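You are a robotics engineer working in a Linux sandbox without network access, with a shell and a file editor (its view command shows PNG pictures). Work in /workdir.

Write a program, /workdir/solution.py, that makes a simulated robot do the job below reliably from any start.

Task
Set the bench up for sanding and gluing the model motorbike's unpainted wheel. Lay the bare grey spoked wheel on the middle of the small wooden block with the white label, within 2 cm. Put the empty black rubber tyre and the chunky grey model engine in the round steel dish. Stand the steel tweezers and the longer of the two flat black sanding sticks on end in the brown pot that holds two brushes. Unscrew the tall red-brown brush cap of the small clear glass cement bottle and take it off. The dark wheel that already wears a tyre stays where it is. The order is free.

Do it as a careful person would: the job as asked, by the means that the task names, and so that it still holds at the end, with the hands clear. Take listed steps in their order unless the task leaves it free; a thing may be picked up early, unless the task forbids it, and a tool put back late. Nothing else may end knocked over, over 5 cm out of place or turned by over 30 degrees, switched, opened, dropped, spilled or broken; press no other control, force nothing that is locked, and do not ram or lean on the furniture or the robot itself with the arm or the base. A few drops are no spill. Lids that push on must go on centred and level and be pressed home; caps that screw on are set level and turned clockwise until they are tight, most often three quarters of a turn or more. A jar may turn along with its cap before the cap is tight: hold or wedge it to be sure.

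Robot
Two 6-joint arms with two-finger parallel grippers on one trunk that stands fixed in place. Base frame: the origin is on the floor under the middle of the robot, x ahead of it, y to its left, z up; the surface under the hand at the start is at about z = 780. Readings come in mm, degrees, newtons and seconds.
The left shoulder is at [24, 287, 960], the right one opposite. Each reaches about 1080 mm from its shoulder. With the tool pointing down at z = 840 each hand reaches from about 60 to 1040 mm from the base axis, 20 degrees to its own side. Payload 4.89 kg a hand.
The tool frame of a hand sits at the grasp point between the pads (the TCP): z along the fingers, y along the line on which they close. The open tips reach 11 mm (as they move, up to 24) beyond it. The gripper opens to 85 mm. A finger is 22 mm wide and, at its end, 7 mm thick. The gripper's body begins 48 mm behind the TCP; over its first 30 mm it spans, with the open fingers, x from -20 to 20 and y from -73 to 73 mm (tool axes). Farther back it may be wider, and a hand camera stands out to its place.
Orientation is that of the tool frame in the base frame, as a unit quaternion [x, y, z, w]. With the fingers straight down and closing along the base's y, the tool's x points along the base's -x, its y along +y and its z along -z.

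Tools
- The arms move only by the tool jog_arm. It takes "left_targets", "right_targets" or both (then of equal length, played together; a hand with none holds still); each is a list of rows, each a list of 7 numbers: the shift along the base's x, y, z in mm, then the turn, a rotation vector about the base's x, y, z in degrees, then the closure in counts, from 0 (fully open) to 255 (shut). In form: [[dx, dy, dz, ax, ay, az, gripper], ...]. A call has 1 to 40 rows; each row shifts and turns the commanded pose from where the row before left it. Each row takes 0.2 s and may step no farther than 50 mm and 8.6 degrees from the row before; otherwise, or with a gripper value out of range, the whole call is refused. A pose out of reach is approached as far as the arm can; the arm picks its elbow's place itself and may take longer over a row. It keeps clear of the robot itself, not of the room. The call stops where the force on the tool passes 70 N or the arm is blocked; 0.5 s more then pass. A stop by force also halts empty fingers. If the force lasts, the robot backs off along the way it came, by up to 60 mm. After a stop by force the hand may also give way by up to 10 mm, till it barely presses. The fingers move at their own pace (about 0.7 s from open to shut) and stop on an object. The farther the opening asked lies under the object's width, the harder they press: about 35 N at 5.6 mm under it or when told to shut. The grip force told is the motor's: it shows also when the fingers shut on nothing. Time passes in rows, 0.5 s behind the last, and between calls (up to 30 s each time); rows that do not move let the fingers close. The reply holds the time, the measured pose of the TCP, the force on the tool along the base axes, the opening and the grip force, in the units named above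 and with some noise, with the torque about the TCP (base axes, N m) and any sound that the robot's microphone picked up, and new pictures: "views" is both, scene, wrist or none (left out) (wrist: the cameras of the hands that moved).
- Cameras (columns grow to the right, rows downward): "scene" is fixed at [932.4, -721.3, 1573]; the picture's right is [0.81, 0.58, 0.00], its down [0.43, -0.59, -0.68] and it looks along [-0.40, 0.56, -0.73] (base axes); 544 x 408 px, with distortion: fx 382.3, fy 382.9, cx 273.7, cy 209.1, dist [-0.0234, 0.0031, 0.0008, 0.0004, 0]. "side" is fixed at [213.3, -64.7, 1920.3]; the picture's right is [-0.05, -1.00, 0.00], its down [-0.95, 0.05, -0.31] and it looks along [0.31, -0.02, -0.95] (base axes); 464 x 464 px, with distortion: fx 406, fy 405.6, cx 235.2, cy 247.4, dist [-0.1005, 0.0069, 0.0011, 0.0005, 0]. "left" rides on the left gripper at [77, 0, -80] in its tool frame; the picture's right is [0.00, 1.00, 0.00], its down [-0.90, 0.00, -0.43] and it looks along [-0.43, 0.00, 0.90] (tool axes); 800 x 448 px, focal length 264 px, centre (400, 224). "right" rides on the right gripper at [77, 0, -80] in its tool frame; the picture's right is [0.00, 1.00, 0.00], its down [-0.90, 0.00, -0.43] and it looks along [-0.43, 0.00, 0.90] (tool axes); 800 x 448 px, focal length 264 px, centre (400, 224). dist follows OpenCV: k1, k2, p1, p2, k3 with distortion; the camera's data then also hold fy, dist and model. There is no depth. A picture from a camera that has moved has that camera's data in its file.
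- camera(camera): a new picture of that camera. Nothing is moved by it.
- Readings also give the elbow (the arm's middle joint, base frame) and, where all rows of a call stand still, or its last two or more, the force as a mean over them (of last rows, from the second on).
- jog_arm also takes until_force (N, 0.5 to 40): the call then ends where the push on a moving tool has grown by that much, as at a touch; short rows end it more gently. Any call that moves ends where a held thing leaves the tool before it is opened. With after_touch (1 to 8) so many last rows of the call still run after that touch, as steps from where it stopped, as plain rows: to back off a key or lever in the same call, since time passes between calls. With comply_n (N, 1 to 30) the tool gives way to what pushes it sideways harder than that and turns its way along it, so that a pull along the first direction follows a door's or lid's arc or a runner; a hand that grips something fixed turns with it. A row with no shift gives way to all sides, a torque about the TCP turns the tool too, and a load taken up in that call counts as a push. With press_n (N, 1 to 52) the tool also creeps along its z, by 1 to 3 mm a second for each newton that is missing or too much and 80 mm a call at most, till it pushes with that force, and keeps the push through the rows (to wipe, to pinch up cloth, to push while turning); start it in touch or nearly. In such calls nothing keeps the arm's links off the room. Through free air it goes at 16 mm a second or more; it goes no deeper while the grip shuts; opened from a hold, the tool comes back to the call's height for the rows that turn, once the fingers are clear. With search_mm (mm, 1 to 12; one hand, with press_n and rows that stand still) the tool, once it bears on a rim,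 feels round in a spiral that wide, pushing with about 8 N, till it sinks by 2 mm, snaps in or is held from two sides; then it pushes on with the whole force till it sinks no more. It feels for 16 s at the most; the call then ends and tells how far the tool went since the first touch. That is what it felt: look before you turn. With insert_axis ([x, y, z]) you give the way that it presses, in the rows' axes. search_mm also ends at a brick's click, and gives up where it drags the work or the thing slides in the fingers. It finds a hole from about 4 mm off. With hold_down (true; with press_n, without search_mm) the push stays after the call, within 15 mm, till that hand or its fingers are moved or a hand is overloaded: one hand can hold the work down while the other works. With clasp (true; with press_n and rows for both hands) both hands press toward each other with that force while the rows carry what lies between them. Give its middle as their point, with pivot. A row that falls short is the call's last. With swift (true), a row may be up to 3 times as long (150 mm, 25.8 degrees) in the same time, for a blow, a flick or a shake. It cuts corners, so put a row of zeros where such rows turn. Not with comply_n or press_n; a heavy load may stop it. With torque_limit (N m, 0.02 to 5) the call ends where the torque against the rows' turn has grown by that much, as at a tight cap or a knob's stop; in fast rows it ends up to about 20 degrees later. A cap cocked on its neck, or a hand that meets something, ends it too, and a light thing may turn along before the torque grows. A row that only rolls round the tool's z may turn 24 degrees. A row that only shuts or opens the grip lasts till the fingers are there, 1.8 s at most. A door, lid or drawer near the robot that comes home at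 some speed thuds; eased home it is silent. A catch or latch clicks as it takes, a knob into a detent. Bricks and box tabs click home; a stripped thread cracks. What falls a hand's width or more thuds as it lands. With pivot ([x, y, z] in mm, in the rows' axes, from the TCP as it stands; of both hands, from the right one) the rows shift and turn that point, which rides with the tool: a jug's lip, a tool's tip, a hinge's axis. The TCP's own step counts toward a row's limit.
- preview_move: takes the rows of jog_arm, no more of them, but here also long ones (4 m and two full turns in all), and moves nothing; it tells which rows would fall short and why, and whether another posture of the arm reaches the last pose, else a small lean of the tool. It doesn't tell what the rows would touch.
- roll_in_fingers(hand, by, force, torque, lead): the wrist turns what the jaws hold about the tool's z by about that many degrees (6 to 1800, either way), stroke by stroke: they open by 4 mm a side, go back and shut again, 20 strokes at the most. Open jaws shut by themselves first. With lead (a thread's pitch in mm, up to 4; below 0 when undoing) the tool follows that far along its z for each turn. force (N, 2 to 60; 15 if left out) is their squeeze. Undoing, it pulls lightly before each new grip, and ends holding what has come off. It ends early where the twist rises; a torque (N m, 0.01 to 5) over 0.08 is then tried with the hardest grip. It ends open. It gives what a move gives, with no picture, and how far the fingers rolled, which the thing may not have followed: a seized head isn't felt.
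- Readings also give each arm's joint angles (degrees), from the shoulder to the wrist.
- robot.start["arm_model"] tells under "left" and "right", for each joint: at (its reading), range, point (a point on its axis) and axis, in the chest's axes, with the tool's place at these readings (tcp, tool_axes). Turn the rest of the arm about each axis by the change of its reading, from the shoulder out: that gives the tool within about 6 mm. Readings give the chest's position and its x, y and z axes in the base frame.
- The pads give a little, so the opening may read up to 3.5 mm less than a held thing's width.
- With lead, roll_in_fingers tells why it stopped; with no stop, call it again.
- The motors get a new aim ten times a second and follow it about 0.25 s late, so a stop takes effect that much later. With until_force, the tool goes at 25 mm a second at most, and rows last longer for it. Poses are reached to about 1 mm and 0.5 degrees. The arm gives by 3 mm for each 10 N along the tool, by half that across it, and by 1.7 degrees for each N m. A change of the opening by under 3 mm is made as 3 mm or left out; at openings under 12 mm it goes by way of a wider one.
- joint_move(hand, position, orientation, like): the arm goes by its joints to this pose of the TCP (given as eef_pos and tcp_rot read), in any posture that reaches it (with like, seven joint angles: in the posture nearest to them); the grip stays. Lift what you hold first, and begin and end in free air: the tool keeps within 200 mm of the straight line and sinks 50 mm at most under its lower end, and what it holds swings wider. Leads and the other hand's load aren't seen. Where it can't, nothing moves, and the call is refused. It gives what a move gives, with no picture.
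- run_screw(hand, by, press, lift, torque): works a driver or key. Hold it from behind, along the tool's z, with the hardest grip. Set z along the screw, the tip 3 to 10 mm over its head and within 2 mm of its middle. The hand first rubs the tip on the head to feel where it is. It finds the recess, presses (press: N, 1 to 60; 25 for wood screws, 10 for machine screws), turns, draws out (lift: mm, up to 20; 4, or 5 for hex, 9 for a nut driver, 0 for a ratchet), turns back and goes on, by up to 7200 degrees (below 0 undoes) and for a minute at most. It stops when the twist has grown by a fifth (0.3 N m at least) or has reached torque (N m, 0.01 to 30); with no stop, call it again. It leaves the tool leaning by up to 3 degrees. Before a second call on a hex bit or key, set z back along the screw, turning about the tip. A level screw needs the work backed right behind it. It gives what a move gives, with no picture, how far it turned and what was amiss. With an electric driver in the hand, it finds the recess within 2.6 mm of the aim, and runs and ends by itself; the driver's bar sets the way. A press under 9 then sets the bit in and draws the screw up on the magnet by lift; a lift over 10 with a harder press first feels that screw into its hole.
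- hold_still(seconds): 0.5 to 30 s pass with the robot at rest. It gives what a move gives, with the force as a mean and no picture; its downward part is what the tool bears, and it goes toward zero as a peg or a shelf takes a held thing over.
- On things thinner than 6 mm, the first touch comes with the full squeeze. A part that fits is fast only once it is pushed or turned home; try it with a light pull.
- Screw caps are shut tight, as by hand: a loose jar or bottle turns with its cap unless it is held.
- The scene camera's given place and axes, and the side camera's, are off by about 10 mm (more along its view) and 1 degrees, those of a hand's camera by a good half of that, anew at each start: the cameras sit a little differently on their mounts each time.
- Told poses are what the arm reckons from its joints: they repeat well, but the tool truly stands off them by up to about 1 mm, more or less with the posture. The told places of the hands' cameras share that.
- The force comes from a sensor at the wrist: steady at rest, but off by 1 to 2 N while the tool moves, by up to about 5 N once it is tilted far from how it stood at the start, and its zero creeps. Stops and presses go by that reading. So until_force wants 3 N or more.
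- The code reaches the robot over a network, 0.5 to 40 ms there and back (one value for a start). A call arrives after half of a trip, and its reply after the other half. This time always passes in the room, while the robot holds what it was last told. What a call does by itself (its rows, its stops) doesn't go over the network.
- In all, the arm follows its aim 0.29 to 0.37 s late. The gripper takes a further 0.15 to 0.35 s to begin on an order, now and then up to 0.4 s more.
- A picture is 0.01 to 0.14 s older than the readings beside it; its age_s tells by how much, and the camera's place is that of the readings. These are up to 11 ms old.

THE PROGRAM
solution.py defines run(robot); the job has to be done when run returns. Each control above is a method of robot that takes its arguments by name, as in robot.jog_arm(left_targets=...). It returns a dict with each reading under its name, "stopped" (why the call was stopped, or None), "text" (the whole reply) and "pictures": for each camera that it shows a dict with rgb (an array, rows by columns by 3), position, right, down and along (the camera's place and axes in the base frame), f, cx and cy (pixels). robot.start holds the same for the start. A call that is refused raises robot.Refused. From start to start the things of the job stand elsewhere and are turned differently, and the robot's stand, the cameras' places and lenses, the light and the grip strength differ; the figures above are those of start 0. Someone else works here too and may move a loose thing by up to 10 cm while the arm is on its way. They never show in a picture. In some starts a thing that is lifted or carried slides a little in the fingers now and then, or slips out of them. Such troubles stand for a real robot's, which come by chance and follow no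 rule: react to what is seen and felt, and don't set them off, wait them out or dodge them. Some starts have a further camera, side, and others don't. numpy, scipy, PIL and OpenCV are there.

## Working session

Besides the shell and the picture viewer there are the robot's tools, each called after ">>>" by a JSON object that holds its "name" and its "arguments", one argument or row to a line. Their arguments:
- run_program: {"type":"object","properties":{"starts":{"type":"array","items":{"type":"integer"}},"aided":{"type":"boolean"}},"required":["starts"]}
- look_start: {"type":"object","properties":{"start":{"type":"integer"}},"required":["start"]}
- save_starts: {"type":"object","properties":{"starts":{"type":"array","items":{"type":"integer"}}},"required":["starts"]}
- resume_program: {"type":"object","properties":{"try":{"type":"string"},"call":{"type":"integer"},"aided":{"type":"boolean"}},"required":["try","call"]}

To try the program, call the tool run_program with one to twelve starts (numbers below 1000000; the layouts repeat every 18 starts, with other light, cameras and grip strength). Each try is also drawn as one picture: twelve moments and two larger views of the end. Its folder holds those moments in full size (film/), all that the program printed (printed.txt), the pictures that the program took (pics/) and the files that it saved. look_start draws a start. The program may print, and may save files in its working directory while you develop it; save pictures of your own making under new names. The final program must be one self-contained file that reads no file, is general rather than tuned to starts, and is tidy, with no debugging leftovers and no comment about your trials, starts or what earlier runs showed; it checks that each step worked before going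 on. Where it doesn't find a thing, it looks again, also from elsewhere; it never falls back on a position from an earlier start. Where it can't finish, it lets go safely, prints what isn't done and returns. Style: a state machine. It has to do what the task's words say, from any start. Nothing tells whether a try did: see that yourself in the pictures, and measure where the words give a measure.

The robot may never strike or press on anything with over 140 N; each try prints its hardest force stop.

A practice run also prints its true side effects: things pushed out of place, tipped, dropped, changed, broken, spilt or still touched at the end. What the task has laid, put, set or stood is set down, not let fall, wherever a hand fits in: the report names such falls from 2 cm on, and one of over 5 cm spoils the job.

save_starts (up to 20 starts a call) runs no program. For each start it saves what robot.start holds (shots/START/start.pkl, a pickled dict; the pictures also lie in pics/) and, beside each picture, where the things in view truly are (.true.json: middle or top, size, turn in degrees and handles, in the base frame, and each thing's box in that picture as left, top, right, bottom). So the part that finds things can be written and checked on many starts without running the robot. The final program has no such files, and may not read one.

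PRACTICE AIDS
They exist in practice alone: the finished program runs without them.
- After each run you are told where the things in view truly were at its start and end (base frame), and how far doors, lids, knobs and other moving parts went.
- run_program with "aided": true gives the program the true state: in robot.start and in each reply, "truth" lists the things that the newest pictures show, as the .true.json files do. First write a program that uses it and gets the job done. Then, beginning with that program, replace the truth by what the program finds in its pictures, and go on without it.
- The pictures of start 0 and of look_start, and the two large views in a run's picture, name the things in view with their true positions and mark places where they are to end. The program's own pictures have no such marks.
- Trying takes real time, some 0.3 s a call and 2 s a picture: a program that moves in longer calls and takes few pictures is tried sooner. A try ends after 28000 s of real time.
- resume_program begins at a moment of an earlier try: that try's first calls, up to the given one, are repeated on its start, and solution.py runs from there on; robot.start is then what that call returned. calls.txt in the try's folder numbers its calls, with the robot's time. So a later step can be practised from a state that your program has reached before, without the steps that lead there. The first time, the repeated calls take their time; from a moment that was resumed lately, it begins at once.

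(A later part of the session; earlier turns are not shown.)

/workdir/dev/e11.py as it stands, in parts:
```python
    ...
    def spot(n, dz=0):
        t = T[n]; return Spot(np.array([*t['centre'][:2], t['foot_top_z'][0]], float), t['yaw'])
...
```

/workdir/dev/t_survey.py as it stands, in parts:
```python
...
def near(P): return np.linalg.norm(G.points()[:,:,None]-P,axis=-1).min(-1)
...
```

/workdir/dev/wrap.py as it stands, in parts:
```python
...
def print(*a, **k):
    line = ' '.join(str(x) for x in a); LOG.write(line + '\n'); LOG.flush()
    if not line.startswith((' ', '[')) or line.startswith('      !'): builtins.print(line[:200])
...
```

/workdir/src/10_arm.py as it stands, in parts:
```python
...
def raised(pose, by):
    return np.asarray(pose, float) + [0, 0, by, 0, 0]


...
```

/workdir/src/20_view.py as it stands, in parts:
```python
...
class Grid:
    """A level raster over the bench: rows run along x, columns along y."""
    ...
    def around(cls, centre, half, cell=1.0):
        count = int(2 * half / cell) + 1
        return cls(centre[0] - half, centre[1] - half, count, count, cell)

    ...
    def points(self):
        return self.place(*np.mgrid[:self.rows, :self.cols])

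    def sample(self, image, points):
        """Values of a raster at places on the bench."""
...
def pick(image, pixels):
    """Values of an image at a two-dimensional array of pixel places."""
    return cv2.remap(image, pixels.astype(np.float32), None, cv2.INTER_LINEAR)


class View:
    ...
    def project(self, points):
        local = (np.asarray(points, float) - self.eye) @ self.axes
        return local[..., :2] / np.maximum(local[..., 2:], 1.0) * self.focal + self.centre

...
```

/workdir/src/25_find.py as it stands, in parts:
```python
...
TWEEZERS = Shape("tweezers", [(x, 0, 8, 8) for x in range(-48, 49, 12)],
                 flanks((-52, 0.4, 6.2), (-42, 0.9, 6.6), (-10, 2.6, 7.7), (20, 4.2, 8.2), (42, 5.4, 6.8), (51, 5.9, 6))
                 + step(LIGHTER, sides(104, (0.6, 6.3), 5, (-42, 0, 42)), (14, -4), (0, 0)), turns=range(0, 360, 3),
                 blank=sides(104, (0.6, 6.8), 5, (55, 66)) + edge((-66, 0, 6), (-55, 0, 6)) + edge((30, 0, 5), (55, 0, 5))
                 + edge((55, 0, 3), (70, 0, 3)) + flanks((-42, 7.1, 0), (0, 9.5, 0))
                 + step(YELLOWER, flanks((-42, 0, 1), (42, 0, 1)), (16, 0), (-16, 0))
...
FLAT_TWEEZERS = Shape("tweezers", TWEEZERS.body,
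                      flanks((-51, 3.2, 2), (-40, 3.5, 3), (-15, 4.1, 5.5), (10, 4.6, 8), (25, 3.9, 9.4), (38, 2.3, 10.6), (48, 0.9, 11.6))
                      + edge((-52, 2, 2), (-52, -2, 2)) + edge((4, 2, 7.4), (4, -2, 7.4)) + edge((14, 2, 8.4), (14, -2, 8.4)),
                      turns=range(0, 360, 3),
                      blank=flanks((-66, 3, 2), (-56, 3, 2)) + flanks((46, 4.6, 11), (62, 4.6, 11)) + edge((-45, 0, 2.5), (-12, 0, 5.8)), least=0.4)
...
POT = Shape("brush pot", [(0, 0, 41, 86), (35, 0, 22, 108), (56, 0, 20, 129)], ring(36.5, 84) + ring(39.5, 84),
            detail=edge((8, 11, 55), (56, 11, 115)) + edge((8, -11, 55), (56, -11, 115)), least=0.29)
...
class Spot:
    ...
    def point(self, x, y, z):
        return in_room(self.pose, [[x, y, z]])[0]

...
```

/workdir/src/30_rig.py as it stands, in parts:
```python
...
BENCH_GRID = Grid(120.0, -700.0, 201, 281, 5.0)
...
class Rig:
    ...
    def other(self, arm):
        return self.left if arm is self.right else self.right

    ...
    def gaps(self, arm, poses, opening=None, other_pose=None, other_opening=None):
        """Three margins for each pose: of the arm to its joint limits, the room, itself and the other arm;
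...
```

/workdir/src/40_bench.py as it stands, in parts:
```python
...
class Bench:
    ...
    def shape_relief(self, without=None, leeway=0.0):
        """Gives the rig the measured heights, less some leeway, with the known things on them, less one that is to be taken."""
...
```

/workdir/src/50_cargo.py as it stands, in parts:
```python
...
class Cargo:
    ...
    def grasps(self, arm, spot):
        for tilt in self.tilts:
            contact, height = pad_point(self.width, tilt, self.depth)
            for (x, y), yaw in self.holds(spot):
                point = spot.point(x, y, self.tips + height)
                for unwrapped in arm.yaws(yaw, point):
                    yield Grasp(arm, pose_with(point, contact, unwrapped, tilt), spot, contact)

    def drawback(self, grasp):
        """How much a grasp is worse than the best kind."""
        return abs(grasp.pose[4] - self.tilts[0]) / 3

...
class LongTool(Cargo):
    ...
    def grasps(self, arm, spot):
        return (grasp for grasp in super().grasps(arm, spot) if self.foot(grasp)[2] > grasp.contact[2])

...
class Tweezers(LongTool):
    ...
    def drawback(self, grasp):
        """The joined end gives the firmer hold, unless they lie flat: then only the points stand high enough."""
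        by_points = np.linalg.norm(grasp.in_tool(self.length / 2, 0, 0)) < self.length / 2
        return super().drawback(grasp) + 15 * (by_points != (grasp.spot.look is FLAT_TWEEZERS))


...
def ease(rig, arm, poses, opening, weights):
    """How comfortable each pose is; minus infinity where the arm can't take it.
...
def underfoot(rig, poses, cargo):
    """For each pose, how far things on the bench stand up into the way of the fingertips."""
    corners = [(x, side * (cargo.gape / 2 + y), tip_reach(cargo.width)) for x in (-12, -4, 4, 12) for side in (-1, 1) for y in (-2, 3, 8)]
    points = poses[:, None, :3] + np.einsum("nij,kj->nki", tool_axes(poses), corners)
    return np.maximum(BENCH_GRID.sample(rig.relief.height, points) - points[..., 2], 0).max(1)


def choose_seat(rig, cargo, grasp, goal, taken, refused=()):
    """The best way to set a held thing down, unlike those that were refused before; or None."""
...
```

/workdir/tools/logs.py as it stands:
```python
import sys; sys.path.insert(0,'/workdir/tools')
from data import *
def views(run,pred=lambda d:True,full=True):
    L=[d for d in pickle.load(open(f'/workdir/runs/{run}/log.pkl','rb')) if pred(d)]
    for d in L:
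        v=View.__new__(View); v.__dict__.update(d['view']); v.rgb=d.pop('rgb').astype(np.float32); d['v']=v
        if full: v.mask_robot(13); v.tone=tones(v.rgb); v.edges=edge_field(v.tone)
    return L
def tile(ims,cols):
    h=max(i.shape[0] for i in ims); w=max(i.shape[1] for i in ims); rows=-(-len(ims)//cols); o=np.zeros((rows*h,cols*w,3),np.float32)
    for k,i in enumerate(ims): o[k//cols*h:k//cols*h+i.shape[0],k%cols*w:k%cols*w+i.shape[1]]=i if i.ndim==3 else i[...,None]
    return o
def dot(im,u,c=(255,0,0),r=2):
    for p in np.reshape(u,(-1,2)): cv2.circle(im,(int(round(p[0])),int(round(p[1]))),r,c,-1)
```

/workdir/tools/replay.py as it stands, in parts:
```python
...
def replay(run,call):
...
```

View /workdir/view/near110.png

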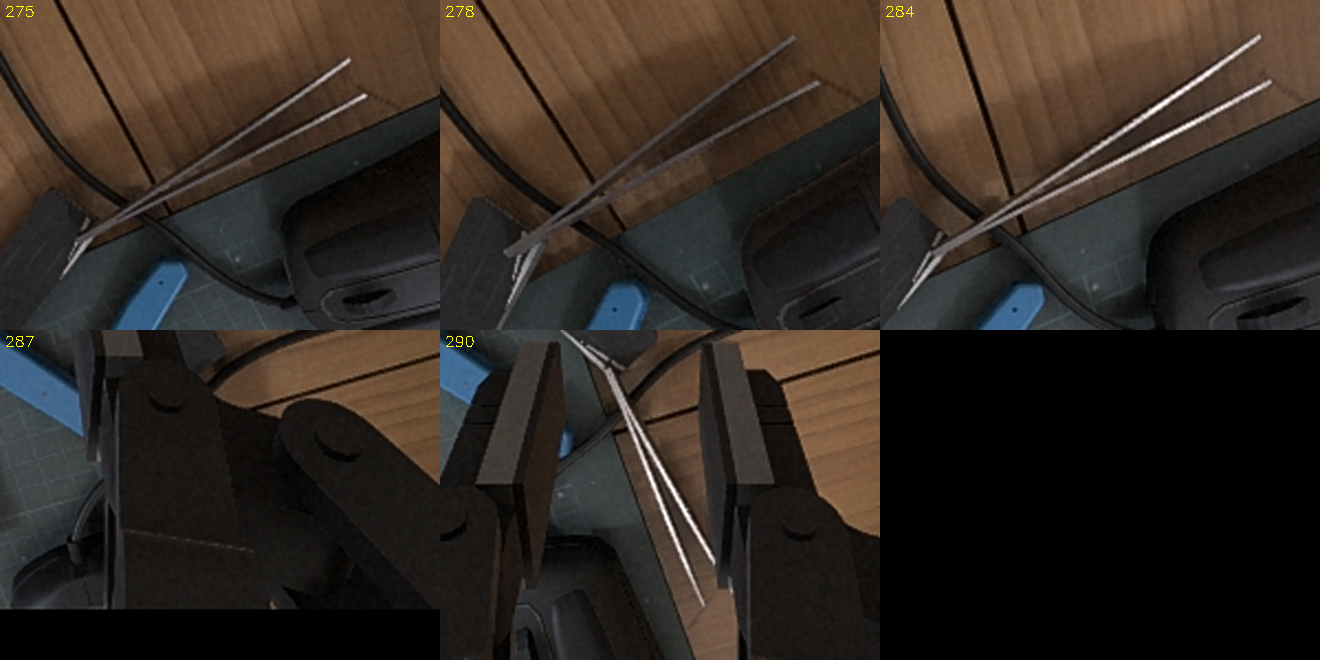

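View /workdir/view/near.png

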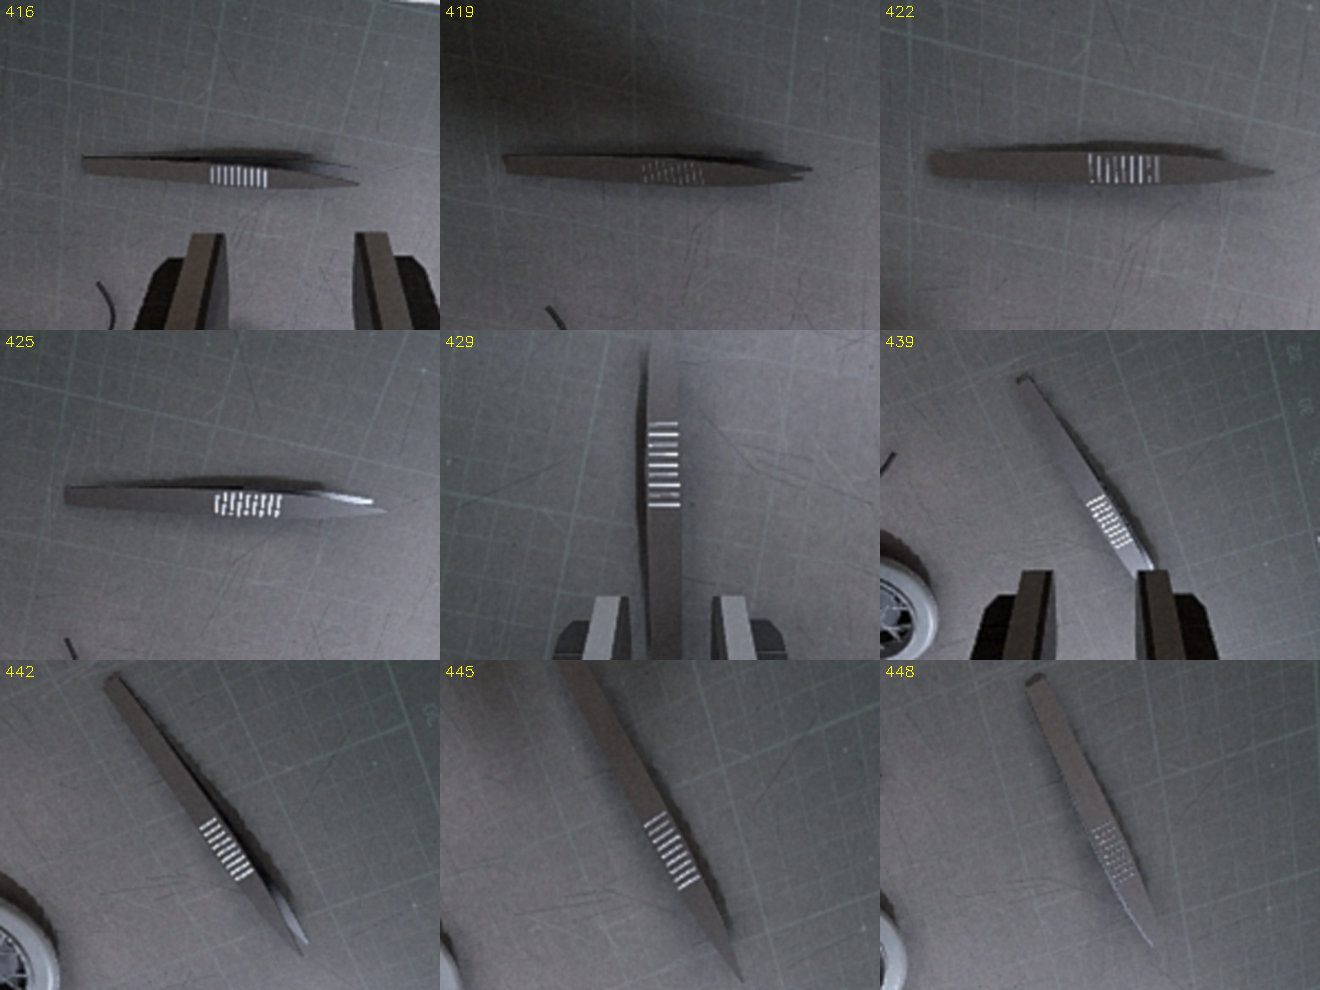

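```bash
cd /workdir && sed -n 1,175p runs/035_start113/log.txt | grep -n "SCATTER\|located tweez\|grasp \|squeeze\|new:\|~.*tweezers\|feel" | cut -c1-150; cat tools/replay.py | head -60
```

```text
16:      located tweezers [722.1  -8.8 782.9] -154 s 0.57 err [-3.   2.4] turn 1
17:      grasp left [761.2  10.4 811.2  26.2 -30. ]
20:      feel 10.9 at [763.5  10.6 810.2  26.  -29.9]
21:      ~120 steel tweezers [726. -13. 788.] -> [725. -10. 788.] yaw -155.0->-155.0
22:      squeeze 3.6 44.4
23:      ~121 steel tweezers [725. -10. 788.] -> [725. -11. 803.] yaw -155.0->-155.0
24:      ~123 steel tweezers [725. -11. 803.] -> [638. 135. 870.] yaw -155.0->-176.0
25:      ~124 steel tweezers [638. 135. 870.] -> [697. 117. 790.] yaw -176.0->-155.0
26:      SCATTER at [671.  140.7 907.3   4.6 -11.9]
33:      located tweezers [697.2 117.4 782.9] -155 s 0.67 err [ 1.1 -1.4] turn 0
36:      located tweezers [697.2 117.4 782.9] -155 s 0.67 err [ 1.1 -1.4] turn 0
37:      grasp left [736.6 136.  811.2  25.3 -30. ]
40:      feel 10.6 at [737.  135.8 810.1  25.5 -30.2]
44:      squeeze 0.0 35.2
45:new: the fingers did not shut on the tweezers
51:      located tweezers [697.8 114.1 783.5] -152 s 0.62 err [ 1.8 -1.6] turn -0
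52:      grasp left [739.  135.8 810.9  27.8 -40. ]
55:      feel 10.4 at [739.2 135.8 809.6  27.8 -39.9]
59:      squeeze 0.0 35.1
60:new: the fingers did not shut on the tweezers
63:      ~183 steel tweezers [697. 112. 790.] -> [694. 111. 791.] yaw -151.0->-153.0
69:      located tweezers [694.4 111.2 782.6] -153 s 0.64 err [ 1.3 -1.6] turn 0
70:      grasp left [733.2 131.2 810.9  27.3 -30. ]
74:      feel 11.0 at [734.2 131.4 810.1  27.  -30.2]
77:      ~205 steel tweezers [693. 111. 791.] -> [698. 104. 790.] yaw -152.0->-140.0
80:      squeeze 0.0 35.7
81:new: the fingers did not shut on the tweezers
87:      located tweezers [697.9 104.8 783.6] -142 s 0.62 err [ 2.2 -0.8] turn -1
88:      grasp left [ 661.3   76.1  811.  -141.9  -40. ]
91:      feel 10.1 at [ 661.5   76.   809.4 -141.8  -39.8]
92:      squeeze 6.9 43.7
94:      ~229 steel tweezers [697. 104. 791.] -> [697. 104. 806.] yaw -141.0->-141.0
100:      ~231 steel tweezers [697. 104. 806.] -> [483. 249. 833.] yaw -141.0->-142.0
103:      ~232 steel tweezers [483. 249. 833.] -> [481. 239. 788.] yaw -142.0->-141.0
106:      SCATTER at [ 450.6  224.1  862.2 -142.4  -28.5]
113:      located tweezers [482.  239.5 780.5] -142 s 0.62 err [ 2.3 -1.1] turn -1
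116:      located tweezers [482.  239.5 780.5] -142 s 0.62 err [ 2.3 -1.1] turn -1
117:      grasp left [ 447.6  212.7  808.8 -142.1  -30. ]
120:      feel 11.2 at [ 446.5  212.6  808.2 -142.   -30.1]
121:      squeeze 6.9 44.0
122:      ~256 steel tweezers [481. 240. 788.] -> [481. 239. 800.] yaw -141.0->-138.0
128:      ~257 steel tweezers [481. 239. 800.] -> [480. 239. 785.] yaw -138.0->-139.0
134:      located tweezers [482.6 236.3 779. ] -139 s 0.75 err [ 3.9 -4.2] turn -0
137:      located tweezers [482.6 236.3 779. ] -139 s 0.75 err [ 3.9 -4.2] turn -0
138:      grasp left [515.5 264.8 807.3  40.9 -30. ]
142:      feel 12.1 at [516.2 265.8 807.6  40.8 -30. ]
143:      squeeze 3.6 44.6
144:      ~280 steel tweezers [480. 238. 785.] -> [480. 238. 800.] yaw -139.0->-139.0
145:      ~282 steel tweezers [480. 238. 800.] -> [ 575. -241.  863.] yaw -139.0->-177.0
146:      ~283 steel tweezers [ 575. -241.  863.] -> [ 621. -249.  780.] yaw -177.0->173.0
148:      SCATTER at [ 605.1 -243.1  904.9    2.3   -3.9]
154:      located tweezers [ 622.2 -249.2  779.9] 172 s 0.63 err [ 1.  -2.2] turn -0
157:      located tweezers [ 622.2 -249.2  779.9] 172 s 0.63 err [ 1.  -2.2] turn -0
158:      grasp right [ 665.5 -254.9  808.2   -7.5  -30. ]
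161:      feel 10.5 at [ 667.8 -253.2  806.6   -7.5  -29.9]
162:      squeeze 0.0 34.4
163:new: the fingers did not shut on the tweezers
168:      located tweezers [ 619.6 -247.4  779. ] 171 s 0.68 err [-1.7 -1.4] turn 0
169:      grasp right [ 665.6 -254.3  806.4   -8.5  -40. ]
172:      feel 11.2 at [ 665.9 -254.8  805.9   -8.4  -40. ]
173:      squeeze 0.0 34.8
174:new: the fingers did not shut on the tweezers
"""Rebuilds rig and bench as they were at a call of a logged run."""
import sys,re; sys.path.insert(0,'/workdir/tools')
from logs import *
np.set_printoptions(suppress=True,linewidth=220,precision=1)
SH={s.name:s for s in SHAPES}; CARGO={c.shape.name:c for c in (Wheel(),Engine(),Tyre(),Tweezers(),Stick())}
class Fake:
    def __init__(s,k): s.start=start(k)
def measured(run):
    """heights after every scan, cached"""
    f=f'/workdir/runs/{run}/scans.pkl'
    if not os.path.exists(f):
        L=views(run,lambda d:abs(d['pose'][4])<60 and d['tag'].startswith(('survey:','start')),False); out=[]
        groups=[[d for d in L if d['tag']=='survey:']]
        for d in L:
            if d['tag'].startswith('survey'): continue
            g=groups[-1]
            if len(g)<4 and d['tag']==g[0]['tag'] and abs(d['pose'][3]-g[0]['pose'][3])<.1: g.append(d)
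            else: groups.append([d])
        for g in groups:
            if len(g)<3: continue
            V=[d['v'] for d in g]
            for v in V: v.mask_robot(13); v.tone=tones(v.rgb)
            eye=np.mean([v.eye for v in V],0); p=g[0]['pose']; c=eye+heading(p[3])*(eye[2]-790)*np.tan(np.radians(p[4]+13))
            B=Bench(None); B.heights[:]=np.nan; B.measure(Scan(V,SURVEY_GRID if len(g)>4 else Grid.around(c,161.5,1.5))); out.append((g[-1]['call'],B.heights.astype(np.float32)))
            for v in V: del v.tone
        pickle.dump(out,open(f,'wb'))
    return pickle.load(open(f,'rb'))
def replay(run,call):
    rig=Rig(Fake(int(run.split('start')[1])%18)); B=Bench(rig); rig.left.pose=rig.left.rest; rig.right.pose=rig.right.rest
    scans=list(measured(run)); now=0; name=None; off=None
    for l in open(f'/workdir/runs/{run}/log.txt').read().split('\n'):
        m=re.match(r'\[(\d+) .*\] (\w+):(.*)',l)
        if m:
            now=int(m[1]); name=m[3]
            while scans and scans[0][0]<=min(now,call): h=scans.pop(0)[1]; B.heights=np.where(np.isnan(h),B.heights,h)
            if now>call: break
            if m[2]=='carry' and SH[name] in B.spots: B.remove(SH[name])
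            if m[2]=='check_place': B.placed[CARGO[name]]=bearing(off)
        m=re.match(r'\s+lamp \[(.*?)\]',l)
        if m: rig.lamp=np.array(m[1].split(),float)
        m=re.match(r'\s+([a-z ]+): \[(.*?)\]',l)
        if m and m[1] in SH and SH[m[1]] not in B.spots and now==0: B.spots[SH[m[1]]]=Spot(np.r_[np.array(m[2].split(),float),782],0.)
        m=re.match(r'\s+located (.*?) \[(.*?)\] (-?\d+) s',l)
        if m: B.spots[SH[m[1]]]=Spot(np.array(m[2].split(),float),float(m[3]),1,SH[m[1]])
        m=re.match(r'\s+seat .* off \[(.*?)\]',l)
        if m: off=np.array(m[1].split(),float)
    B.shape_relief(); return rig,B
def why(rig,arm,pose,opening,other=None):
    slack,c,r=arm.posture(pose,opening); c=c[0]
    outside=np.maximum(FIXTURES[:,0]-c[:,None],c[:,None]-FIXTURES[:,1]); room=np.linalg.norm(np.maximum(outside,0),axis=-1)-r[:,None]
    own=np.linalg.norm(c[:-16,None]-c[None,-13:],axis=-1)-r[:-16,None]-r[-13:]; own[:13]-=16
    fl=rig.relief.gap(c,r); g=rig.gaps(arm,pose,opening,rig.other(arm).rest if other is None else other)[:,0]
    return f"gaps {g} slack {slack[0]:.0f} room {room.min(0)+5} own {own.min():.0f} armfloor {fl[-16:].min()-8:.0f}"
```

```bash
cd /workdir && sed -n 28,38p runs/035_start113/log.txt | cut -c1-250; sed -n 140,175p src/25_find.py; cat > dev/t_flat.py <<'EOF'
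import sys; sys.path.insert(0,'/workdir/tools')
from replay import *
rig,B=replay('035_start113',int(sys.argv[1]))
c=CARGO['tweezers']; spot=B.spots[TWEEZERS]; spot.look=FLAT_TWEEZERS; print(spot)
B.shape_relief(TWEEZERS)
for arm in (rig.left,rig.right):
    G=list(c.grasps(arm,spot)); poses=np.array([g.pose for g in G])
    e1=ease(rig,arm,poses,c.gape,(1,1.5)); e2=ease(rig,arm,raised(poses,50),c.gape,(0,0))+5; u=underfoot(rig,poses,c)
    for g,a,b,uu in zip(G,e1,e2,u):
        s=choose_seat(rig,c,g,B.spots[POT],[]) if np.isfinite(a) else None
        print(arm.name,g.pose,round(a,1),round(b,1),'draw',round(c.drawback(g),1),'under',round(uu,1),'seat',s and round(s.merit,1), rig.gaps(arm,g.pose,c.gape,rig.other(arm).rest)[:,0])
EOF
timeout 500 python3 dev/t_flat.py 425
```

```text
[124 t161 r295] recover:tweezers
[126 t163 r303] find_fallen:tweezers
      located brush pot [ 406.9 -105.6  779. ] -107 s 0.53 err [-1.1  0.4] turn -3
      look tweezers at [638.4 138. ]: [768. 138.]0.48 [638. 268.]0.48 [508. 138.]0.48 [638.   8.]0.48 [697. 118.]0.64F [695. 118.]0.53F [693. 289.]0.48F [692. 114.]0.42c [688. 113.]0.40c [511. 117.]0.39F [688. 281.]0.36F
      look tweezers at [696.7 117.5]: [692. 114.]0.42c [688. 113.]0.40c [638. 268.]0.48 [508. 138.]0.48 [638.   8.]0.48 [693. 289.]0.48F [511. 117.]0.39F [688. 281.]0.36F [697. 117.]0.67cF [696. 117.]0.56cF [695. 109.]0.39c [687. 113.]0.38c
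      located tweezers [697.2 117.4 782.9] -155 s 0.67 err [ 1.1 -1.4] turn 0
[150 t181 r346] start:tweezers
      located brush pot [ 406.9 -105.6  779. ] -107 s 0.53 err [-1.1  0.4] turn -3
      located tweezers [697.2 117.4 782.9] -155 s 0.67 err [ 1.1 -1.4] turn 0
      grasp left [736.6 136.  811.2  25.3 -30. ]
[150 t181 r347] approach:tweezers
@dataclass
class Spot:
    """Where a thing is: the middle of its foot, its turn, and how well the pictures bear that out."""
    at: np.ndarray
    turn: float
    score: float = 0.0
    look: Shape = None          # the shape that was matched
    close: bool = False         # whether it has just been looked at closely

    @property
    def pose(self):
        return np.array([*self.at, self.turn])

    def point(self, x, y, z):
        return in_room(self.pose, [[x, y, z]])[0]

    def distance(self, place):
        return float(np.linalg.norm(self.at[:2] - place[:2]))


def edge_along(view, first, second):
    """How plainly a view shows edges that run from some of its pixels to others (-1 to 1)."""
    du, dv = np.moveaxis(second - first, -1, 0)
    edges = pick(view.edges, first)
    return (edges[..., 0] * (dv * dv - du * du) - edges[..., 1] * 2 * du * dv) / (du * du + dv * dv + 1e-9)


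def showing(views, shape, poses):
    """For each pose of a shape and each of its marks: how plainly the views show it (-1 to 1), and how much they see of it."""
    poses = np.atleast_2d(poses)
    points, partners = in_room(poses, shape.first), in_room(poses, shape.second)
    total = seen = 0
    for view in views:
        first, second = view.project(points), view.project(partners)
        across = np.tanh(np.sum((pick(view.tone, first) - pick(view.tone, second)) * shape.cues, -1))
        weight = pick(view.free, first) * pick(view.free, second) * view.facing(poses[:, :3])[:, None]
Spot(at=array([676.5,  75.9, 782.6]), turn=101.0, score=1, look=<data.Shape object at 0x7f55afd2f100>, close=False)
left [684.8  33.1 810.9 -79.  -30. ] 12.2 12.2 draw 15.0 under 0.0 seat 7.3 [45.5 29.8  3.4]
left [668.2 118.7 810.9 101.  -30. ] -44.3 10.2 draw 0.0 under 24.3 seat 5.5 [ 46.2  -4.3 -30.1]
left [684.4  35.2 810.9 -79.  -20. ] 12.1 12.1 draw 18.3 under 0.0 seat 4.6 [49.7 31.9  2.5]
left [668.6 116.6 810.9 101.  -20. ] -39.9 10.1 draw 3.3 under 24.1 seat 2.3 [ 49.7   1.5 -31.1]
left [685.4  30.2 810.  -79.  -40. ] 12.2 12.2 draw 18.3 under 0.0 seat 9.2 [34.2 26.2  3.9]
left [667.6 121.6 810.  101.  -40. ] -inf 10.2 draw 3.3 under 24.4 seat None [ 36.1 -12.5 -27.6]
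left [ 684.8   33.1  810.9 -259.    30. ] -inf -inf draw 35.0 under 0.0 seat None [-51.3  29.8   3.4]
left [684.8  33.1 810.9 101.   30. ] 10.0 10.0 draw 35.0 under 0.0 seat 5.1 [41.3 29.8  3.4]
left [668.2 118.7 810.9 -79.   30. ] -42.4 12.0 draw 20.0 under 24.3 seat 5.2 [ 46.2  -4.3 -30.1]
right [684.8  33.1 810.9 -79.  -30. ] 10.5 10.5 draw 15.0 under 0.0 seat 4.9 [45.2 29.8  3.4]
right [668.2 118.7 810.9 101.  -30. ] -42.6 10.8 draw 0.0 under 24.3 seat 3.1 [ 25.3  -4.3 -30.1]
right [684.4  35.2 810.9 -79.  -20. ] 10.5 10.5 draw 18.3 under 0.0 seat 1.2 [49.7 31.9  2.5]
right [668.6 116.6 810.9 101.  -20. ] -38.2 11.8 draw 3.3 under 24.1 seat -0.3 [ 35.7   1.5 -31.1]
right [685.4  30.2 810.  -79.  -40. ] 10.5 10.5 draw 18.3 under 0.0 seat 5.7 [35.1 26.2  3.9]
right [667.6 121.6 810.  101.  -40. ] -inf 4.7 draw 3.3 under 24.4 seat None [  9.6 -12.5 -27.6]
right [684.8  33.1 810.9 101.   30. ] 11.7 11.7 draw 35.0 under 0.0 seat 8.0 [45.2 29.8  3.4]
right [668.2 118.7 810.9 -79.   30. ] -44.1 9.3 draw 20.0 under 24.3 seat 9.0 [ 25.3  -4.3 -30.1]
```

```bash
cd /workdir && cat > dev/t_flat2.py <<'EOF'
import sys; sys.path.insert(0,'/workdir/tools')
from replay import *
from PIL import Image
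ims=[]
for call in (150,333,425):
    rig,B=replay('035_start113',call)
    spot=B.spots[TWEEZERS]; B.shape_relief(TWEEZERS)
    g=Grid.around(spot.at,120,0.6); h=BENCH_GRID.sample(rig.relief.height,g.points())
    im=cv2.applyColorMap(np.clip((h-778)*7,0,255).astype(np.uint8),cv2.COLORMAP_JET)[...,::-1].copy()
    P=g.points()
    for x in (-52,52):
        p=spot.point(x,0,0); r,c=np.unravel_index(np.argmin(np.linalg.norm(P-p[:2],axis=-1)),h.shape); cv2.circle(im,(int(c),int(r)),3 if x<0 else 6,(255,255,255),1)
    ims.append(im); print(spot.at,spot.turn)
    L=views('035_start113',lambda d: call-14<=d['call']<=call,False)
    ims.append(np.mean([pick(d['v'].rgb,d['v'].project(np.concatenate([P,np.full(P.shape[:2]+(1,),784.)],-1))) for d in L[:1]],0))
Image.fromarray(np.clip(tile(ims[::2]+ims[1::2],3),0,255).astype(np.uint8)).save('view/near.png')
EOF
timeout 500 python3 dev/t_flat2.py; grep -n "wheel" runs/035_start113/log.txt | head -20 | cut -c1-160
```

```text
[697.2 117.4 782.9] -155.0
[ 618.8 -236.5  780.5] 168.0
[676.5  75.9 782.6] 101.0
3:      wheel: [778.  77.]0.57 [840.  12.]0.27 [838. 349.]0.27 [831.  56.]0.27 [964.  56.]0.23 [670. 131.]0.21 [665. 122.]0.21 [662. 316.]0.21 err [-1.6  0.6] t
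41:      ~159 grey spoked wheel [780.  75. 791.] -> [780.  79. 791.] yaw -75.0->-75.0
56:      ~182 grey spoked wheel [780.  78. 791.] -> [782.  81. 791.] yaw -75.0->-85.0
75:      ~205 grey spoked wheel [781.  80. 791.] -> [781.  84. 791.] yaw -86.0->-91.0
98:      ~231 grey spoked wheel [783.  83. 792.] -> [780.  91. 790.] yaw -97.0->-113.0
444:Not done: the wheel is not at the wooden block; the engine is not at the steel dish; the tyre is not at the steel dish; the tweezers is not at the brush pot
```

View /workdir/view/near.png

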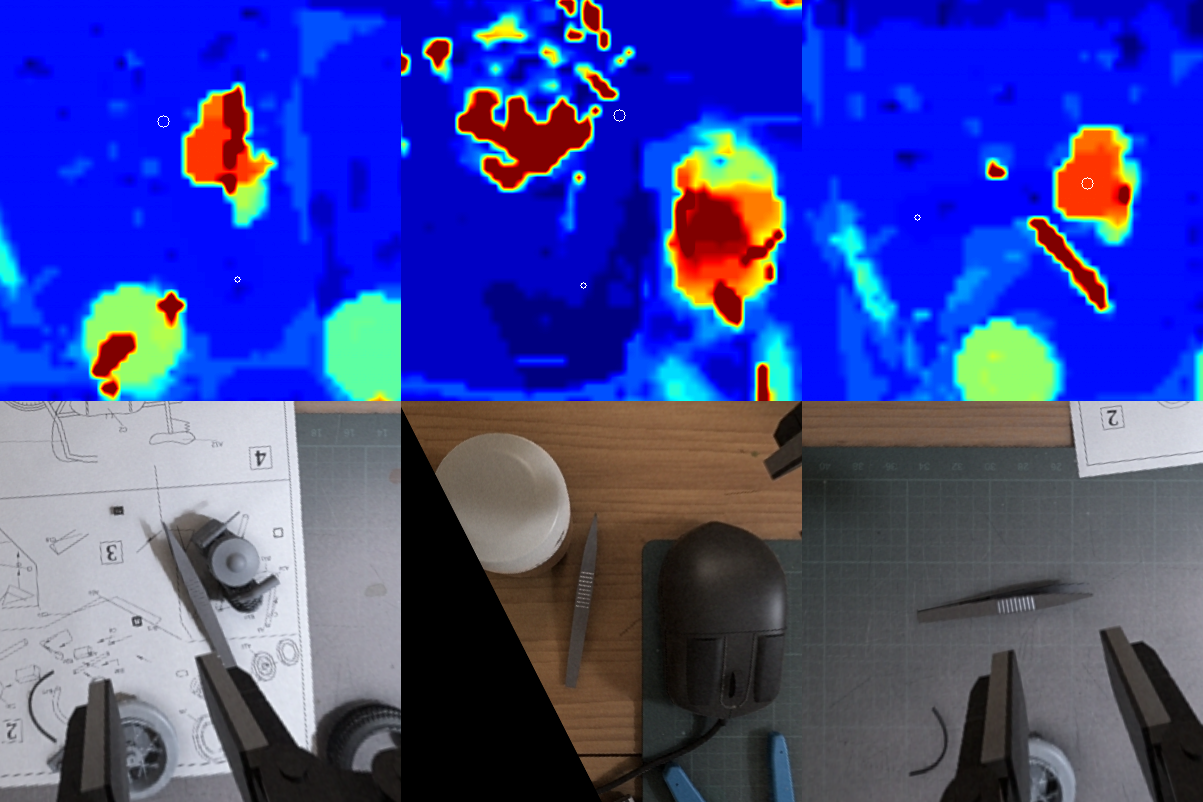

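```bash
cd /workdir && sed -n 1,138p src/25_find.py; sed -n 175,306p src/25_find.py
```

```text
# ---------------------------------------------------------------------------- finding things

LIGHTER, REDDER, YELLOWER = (0.2, 0, 0), (0, 0.15, -0.2), (0, -0.15, 0.4)      # weights on the three tones


@dataclass
class Mark:
    """A part of a thing's looks, as pairs of points in its own frame, with z from its foot.

    Without a cue it is an edge, and each second point lies just along it from the first.
    With a cue, each first point shows more of that tone than the second."""
    first: np.ndarray
    second: np.ndarray
    cue: tuple = None


def ring(radius, z, parts=4):
    """A level circle in parts, running anticlockwise."""
    angles = np.linspace(0, 360, parts * max(int(radius / 2.5), 4), endpoint=False)
    return [Mark(radius * heading(a) + [0, 0, z], radius * heading(a) + heading(a + 90) + [0, 0, z]) for a in np.split(angles, parts)]


def edge(start, end, parts=1):
    """A straight edge in parts."""
    along = np.subtract(end, start)
    length = np.linalg.norm(along)
    count = parts * int(np.ceil(length / 3 / parts))
    points = start + along * ((np.arange(count) + 0.5) / count)[:, None]
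    return [Mark(p, p + along / length) for p in np.split(points, parts)]


def frame(x, y, z, parts=(1, 1)):
    """The four edges of a level rectangle between two values of x and two of y, running anticlockwise."""
    corners = [(x[0], y[0], z), (x[1], y[0], z), (x[1], y[1], z), (x[0], y[1], z)]
    return [mark for k in range(4) for mark in edge(corners[k], corners[(k + 1) % 4], parts[k % 2])]


def step(cue, edges, more, less):
    """Differences of tone across edges, between two places given as (to the right of the edge, above it)."""
    def beside(mark, right, up):
        return mark.first + right * np.cross(mark.second - mark.first, [0, 0, 1]) + [0, 0, up]
    return [Mark(beside(mark, *more), beside(mark, *less), cue) for mark in edges]


def in_room(poses, points):
    """Points of a thing's own frame in the room, for each of its poses (x, y, z, turn)."""
    poses = np.asarray(poses, float)[..., None, :]
    ahead = heading(poses[..., 3])
    x, y, z = np.asarray(points, float).T
    return poses[..., :3] + np.stack([x * ahead[..., 0] - y * ahead[..., 1], x * ahead[..., 1] + y * ahead[..., 0], z + ahead[..., 2]], -1)


class Shape:
    """What a kind of thing looks like from above, and the room it takes.

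    body: upright cylinders (x, y, radius, height) that hold it;
    outline: the marks that are searched for; turns: the turns in which they are tried;
    detail: further marks, which tell how a round outline is turned;
    blank: marks that the thing must not show; least: the score from which it counts as seen;
    fade: how much less it may score in poor light or on clutter."""

    def __init__(self, name, body, outline, turns=(0,), detail=(), blank=(), least=0.45, fade=0.05):
        self.name, self.outline, self.blank, self.turns = name, outline, blank, turns
        self.least, self.faint = least, least - fade
        self.body = np.array(body, float)
        self.height = self.body[0, 3]
        self.turnable = len(turns) > 1 or bool(detail)
        marks = [*outline, *detail, *blank]
        sizes = np.array([len(mark.first) for mark in marks])
        self.wanted = len(outline) + len(detail)
        self.first, self.second = np.vstack([m.first for m in marks]), np.vstack([m.second for m in marks])
        self.cues = np.repeat([m.cue or (0, 0, 0) for m in marks], sizes, 0)
        self.means = np.repeat(np.eye(len(marks)) / sizes, sizes, 0)


def flanks(*corners):
    """The two long edges of a bar, in parts between its corners on the left."""
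    left = np.array(corners, float)
    right = left * [1, -1, 1]
    return [mark for k in range(len(left) - 1) for mark in edge(right[k], right[k + 1]) + edge(left[k + 1], left[k])]


def sides(length, widths, z, cuts):
    """The flanks of a level bar whose half width changes evenly, in parts between cuts along it."""
    return flanks(*[(x, np.interp(x, [-length / 2, length / 2], widths), z) for x in cuts])


def leaning_tyre(angle):
    """The tyre with one side on the ground and the other propped up."""
    def tip(points):
        return Rotation.from_rotvec([0, -angle, 0], degrees=True).apply(points - [0, 0, 6.5]) + [0, 0, 6 + 26 * np.sin(np.radians(angle))]
    return Shape("tyre", TYRE.body, [Mark(tip(mark.first), tip(mark.second)) for mark in TYRE.outline if not mark.cue],
                 turns=range(0, 360, 20), least=0.33)


WHEEL = Shape("wheel", [(0, 0, 28, 15)],
              ring(27.8, 8) + ring(20, 12) + step(LIGHTER, ring(20, 12), (4, 0), (-4, -4)),
              blank=step(YELLOWER, ring(3, 13, 1), (0, 0), (21, 0)) + step(LIGHTER, ring(3, 13, 1), (0, 0), (21, 0)), least=0.46)
TYRE = Shape("tyre", [(0, 0, 31, 13)],
             ring(31.1, 7) + ring(21.2, 12) + step(LIGHTER, ring(25, 11), (-18, -11), (0, 0))
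             + step(LIGHTER, ring(27, 10, 2), (8, -5), (0, 0)), blank=ring(4.5, 13, 1), least=0.5)
ENGINE = Shape("engine", [(2, -2, 19, 26), (-19, 3, 15, 24)], ring(13, 21.5) + ring(5, 21.5, 1),
               detail=edge((-15, 11, 20), (-18, -10, 20)) + edge((-20, 11, 20), (-23, -10, 20)) + edge((15.5, 8, 16), (15.5, -20, 16))
               + step(LIGHTER, edge((-13.5, 8, 21), (-15, -2, 21)), (-5, 0), (0, 0))
               + step(LIGHTER, edge((-13.5, 8, 21), (-15, -2, 21)), (4.5, 0), (0, 0))
               + step(LIGHTER, edge((14.5, 4, 19), (14.5, -8, 19)), (5, 2), (0, 0))
               + step(LIGHTER, edge((-24, 11, 17), (-24, 1, 17)), (-16, 4), (0, 0)))
TWEEZERS = Shape("tweezers", [(x, 0, 8, 8) for x in range(-48, 49, 12)],
                 flanks((-52, 0.4, 6.2), (-42, 0.9, 6.6), (-10, 2.6, 7.7), (20, 4.2, 8.2), (42, 5.4, 6.8), (51, 5.9, 6))
                 + step(LIGHTER, sides(104, (0.6, 6.3), 5, (-42, 0, 42)), (14, -4), (0, 0)), turns=range(0, 360, 3),
                 blank=sides(104, (0.6, 6.8), 5, (55, 66)) + edge((-66, 0, 6), (-55, 0, 6)) + edge((30, 0, 5), (55, 0, 5))
                 + edge((55, 0, 3), (70, 0, 3)) + flanks((-42, 7.1, 0), (0, 9.5, 0))
                 + step(YELLOWER, flanks((-42, 0, 1), (42, 0, 1)), (16, 0), (-16, 0))
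                 + step(YELLOWER, sides(104, (0.4, 6), 4.5, (-42, 42)), (0, 0), (14, -4))
                 + step(LIGHTER, flanks((42, 0, 5), (52, 0, 5)), (0, 0), (14, -4)), least=0.48, fade=0.1)
FLAT_TWEEZERS = Shape("tweezers", TWEEZERS.body,
                      flanks((-51, 3.2, 2), (-40, 3.5, 3), (-15, 4.1, 5.5), (10, 4.6, 8), (25, 3.9, 9.4), (38, 2.3, 10.6), (48, 0.9, 11.6))
                      + edge((-52, 2, 2), (-52, -2, 2)) + edge((4, 2, 7.4), (4, -2, 7.4)) + edge((14, 2, 8.4), (14, -2, 8.4)),
                      turns=range(0, 360, 3),
                      blank=flanks((-66, 3, 2), (-56, 3, 2)) + flanks((46, 4.6, 11), (62, 4.6, 11)) + edge((-45, 0, 2.5), (-12, 0, 5.8)), least=0.4)
STICK = Shape("sanding stick", [(x, 0, 12, 4) for x in range(-56, 57, 14)],
              sides(134, (10.8, 10.8), 4.5, (-66, -54, -18, 18, 54, 66))
              + edge((67, -9, 4), (67, 9, 4)) + edge((-67, 9, 4), (-67, -9, 4))
              + step(LIGHTER, edge((50, -9.5, 4), (66, -8, 4), 2), (0, 0), (-9, 0)) + step(LIGHTER, edge((62, -6, 4), (62, -10, 4)), (0, 0), (35, 0))
              + step(LIGHTER, sides(134, (10.8, 10.8), 4, (-60, 45)), (7, -2), (-5, 0)), turns=range(0, 360, 3),
              blank=sides(134, (10.8, 10.8), 4, (70, 82)) + sides(134, (10.8, 10.8), 4, (-82, -70)) + edge((-50, 0, 4), (50, 0, 4)),
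              least=0.37, fade=0.08)
BOTTLE = Shape("cement bottle", [(0, 0, 21, 59)], ring(12, 57) + step(REDDER, ring(12, 57), (-5, 0), (7, 0)))
BLOCK = Shape("wooden block", [(x, y, 33, 17) for x in (-24, 24) for y in (-44, 0, 44)],
              frame((-49.5, 49.5), (-69.5, 69.5), 15) + frame((-35, 35), (-65, -37), 15), turns=range(0, 360, 3), least=0.5)
DISH = Shape("steel dish", [(0, 0, 56, 42)], ring(54.5, 41.5, 8), least=0.4)
POT = Shape("brush pot", [(0, 0, 41, 86), (35, 0, 22, 108), (56, 0, 20, 129)], ring(36.5, 84) + ring(39.5, 84),
            detail=edge((8, 11, 55), (56, 11, 115)) + edge((8, -11, 55), (56, -11, 115)), least=0.29)
SHAPES = (WHEEL, TYRE, ENGINE, TWEEZERS, STICK, BOTTLE, BLOCK, DISH, POT)
FALLEN = {TWEEZERS: [FLAT_TWEEZERS]}        # how things look once they have been knocked over

        weight = pick(view.free, first) * pick(view.free, second) * view.facing(poses[:, :3])[:, None]
        total, seen = total + np.where(shape.cues.any(1), across, edge_along(view, first, second)) * weight, seen + weight
    return (total @ shape.means) / (seen @ shape.means + 0.1), seen @ shape.means


def match(views, shape, poses):
    """How well the views bear out each pose of a shape; a mark that is missing weighs more than one that is plain."""
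    wanted, unwanted = np.hsplit(showing(views, shape, poses)[0], [shape.wanted])
    return wanted.mean(1) - 0.5 * wanted.std(1) - 0.3 * np.sum(np.maximum(unwanted, 0) ** 2, 1)


def fit(views, shape, spot, heights, sizes=(2.0, 1.0, 0.4)):
    """The best match near a spot, with its foot between two heights."""
    views = [v for v in views if v.facing(spot.at) > 0]
    if not views:
        return Spot(spot.at, spot.turn, 0.0, shape)
    pose = spot.pose
    for size in sizes:
        if shape.turnable and len(shape.turns) == 1 and size > 0.5:
            tries = pose + np.arange(0, 360, 6)[:, None] * [0, 0, 0, 1]
            pose = tries[np.argmax(match(views, shape, tries))]
        ways = [[*heading(pose[3]), 0], [*heading(pose[3] + 90), 0], [0, 0, 1.5, 0], [0, 0, 0, shape.turnable * 0.8]]
        moves = size * np.vstack([np.zeros(4), *[k * np.array(ways) for k in (-1, 1, -2.5, 2.5)]])
        for _ in range(6):
            tries = pose + moves
            tries[:, 2] = np.clip(tries[:, 2], *heights)
            best = np.argmax(match(views, shape, tries))
            pose = tries[best]
            if best == 0:
                break
    return Spot(pose[:3], wrap(pose[3]), float(match(views, shape, pose)[0]), shape)


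def best_first(spots):
    return sorted(spots, key=lambda spot: -spot.score)


def refine(views, shape, spot, heights):
    """The best match around a spot, and end for end: an oblong thing also matches on the wrong edges."""
    views, starts = [view for view in views if view.facing(spot.at) > 0], []
    for flip in (0, 180) if len(shape.turns) > 1 and views else ():
        tries = np.array([[*spot.point(x, y, 0)[:2], np.mean(heights), spot.turn + turn + flip] for x, y, turn
                          in itertools.product((-5, 0, 5), np.arange(-4.5, 5, 1.5), np.arange(-7.5, 8, 1.5))])
        pose = tries[np.argmax(match(views, shape, tries))]
        starts.append(Spot(pose[:3], pose[3]))
    return best_first(fit(views, shape, start, heights) for start in [spot, *starts])[0]


def layer_of(z):
    return 4 * round(z / 4)


class Scan:
    """Views laid over one another on a grid, height by height."""

    def __init__(self, views, grid):
        self.views, self.grid, self.layers = views, grid, {}

    @cached_property
    def inks(self):
        return {view: ink(view.rgb) for view in self.views}

    def covers(self, z):
        """For each view that sees some of the grid at a height: the view, that part, its cells and their weights."""
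        for view in self.views:
            part, cells = self.grid.crop(view.eye, WIDEST_SLANT * (view.eye[2] - z))
            if part.rows > 8 and part.cols > 8:
                yield view, part, cells, cv2.erode(view.weight(part, z), np.ones((3, 3), np.uint8))[..., None]

    def heights(self):
        """For each cell the height at which the views' grain agrees best; NaN where fewer than three see it."""
        levels, costs = np.arange(BENCH - 2, BENCH + 49, 2.5), []
        grains, fewest = {view: grain(view.tone) for view in self.views}, np.inf
        for z in levels:
            sums = np.zeros((self.grid.rows, self.grid.cols, 4), np.float32)
            for view, part, cells, weight in self.covers(z):
                flat = view.flatten(grains[view], part, z)
                sums[cells] += np.dstack([np.ones_like(weight), flat[..., 0] ** 2 + flat[..., 1] ** 2, flat]) * (weight > 0)
            count, power, first, second = cv2.split(sums)
            agreement = (first ** 2 + second ** 2 - power) / np.maximum(count * (count - 1), 1)
            cost = np.where(count > 2, 0.7 * power / np.maximum(count, 1) - agreement, 0)
            costs.append(cv2.GaussianBlur(cost, (0, 0), 3.2 / self.grid.cell) + 0.05 * (z > MAT + 3))
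            fewest = np.minimum(fewest, count) if z < BENCH + 35 else fewest
        return np.where(fewest > 2, ndimage.median_filter(levels[np.argmin(costs, 0)], 5), np.nan)

    def layer(self, z):
        """What the views agree on at a height: the two components of the edges, and how each tone stands out."""
        if z not in self.layers:
            total = np.zeros((self.grid.rows, self.grid.cols, 5), np.float32)
            weights = np.full_like(total[..., :1], 0.15)
            for view, part, cells, weight in self.covers(z):
                total[cells] += np.dstack([edge_field(view.flatten(view.tone, part, z)), view.flatten(self.inks[view], part, z)]) * weight
                weights[cells] += weight
            mean = total / weights
            mean[..., :2] -= 0.7 * cv2.GaussianBlur(mean[..., :2], (0, 0), 6 / self.grid.cell)
            self.layers[z] = mean
        return self.layers[z]

    def litter(self):
        """The cells in which something stands out from the surface by its colour, however flat it is."""
        return np.linalg.norm(cv2.GaussianBlur(self.layer(layer_of(MAT + 1))[..., 2:], (0, 0), 1.2 / self.grid.cell), axis=-1) > 6.5

    def search(self, shape, foot, count):
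        """The places where the outline of a shape fits best, found by correlation."""
        size = (self.grid.rows, self.grid.cols)
        best, turns = np.full((2, *size), -1.0, np.float32)
        marks = [(mark, 1.0) for mark in shape.outline] + [(mark, -0.7) for mark in shape.blank]
        spectra = {}
        for turn in shape.turns:
            kernels = {}
            for mark, sign in marks:
                first, second = (in_room([0, 0, 0, turn], p)[:, :2] for p in (mark.first, mark.second))
                dv, du = (second - first).T
                terms = [(mark.cue, first, 0.5), (mark.cue, second, -0.5)] if mark.cue else [(0, first, dv * dv - du * du), (1, first, -2 * du * dv)]
                for kind, points, weights in terms:
                    kernel = kernels.setdefault((layer_of(foot + mark.first[0, 2]), kind), np.zeros(size, np.float32))
                    np.add.at(kernel, tuple(-np.round(points / self.grid.cell).astype(int).T), sign * weights / len(points))
            for z, kind in kernels.keys() - spectra.keys():
                layer = self.layer(z)
                spectra[z, kind] = fft.rfft2(layer[..., kind] if kind in (0, 1) else np.tanh(layer[..., 2:] @ np.float32(kind)))
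            score = fft.irfft2(sum(spectra[key] * fft.rfft2(kernel) for key, kernel in kernels.items()), size)
            turns[score > best] = turn
            best = np.maximum(best, score)
        rows, cols = np.nonzero(best == ndimage.maximum_filter(best, int(20 / self.grid.cell)))
        order = np.argsort(-best[rows, cols])[:count]
        return [Spot(np.array([*self.grid.place(r, c), foot]), float(turns[r, c])) for r, c in zip(rows[order], cols[order])]

    def find(self, shape, foot, leeway, count):
        """The likeliest spots of a thing whose foot is near a height, the best first."""
        views, heights = self.views, (foot - leeway, foot + leeway)
        rough = best_first(fit(views, shape, spot, heights, (2.0,)) for spot in self.search(shape, foot, 5 * count))
        return best_first(refine(views, shape, spot, heights) for spot in rough[:count])
```

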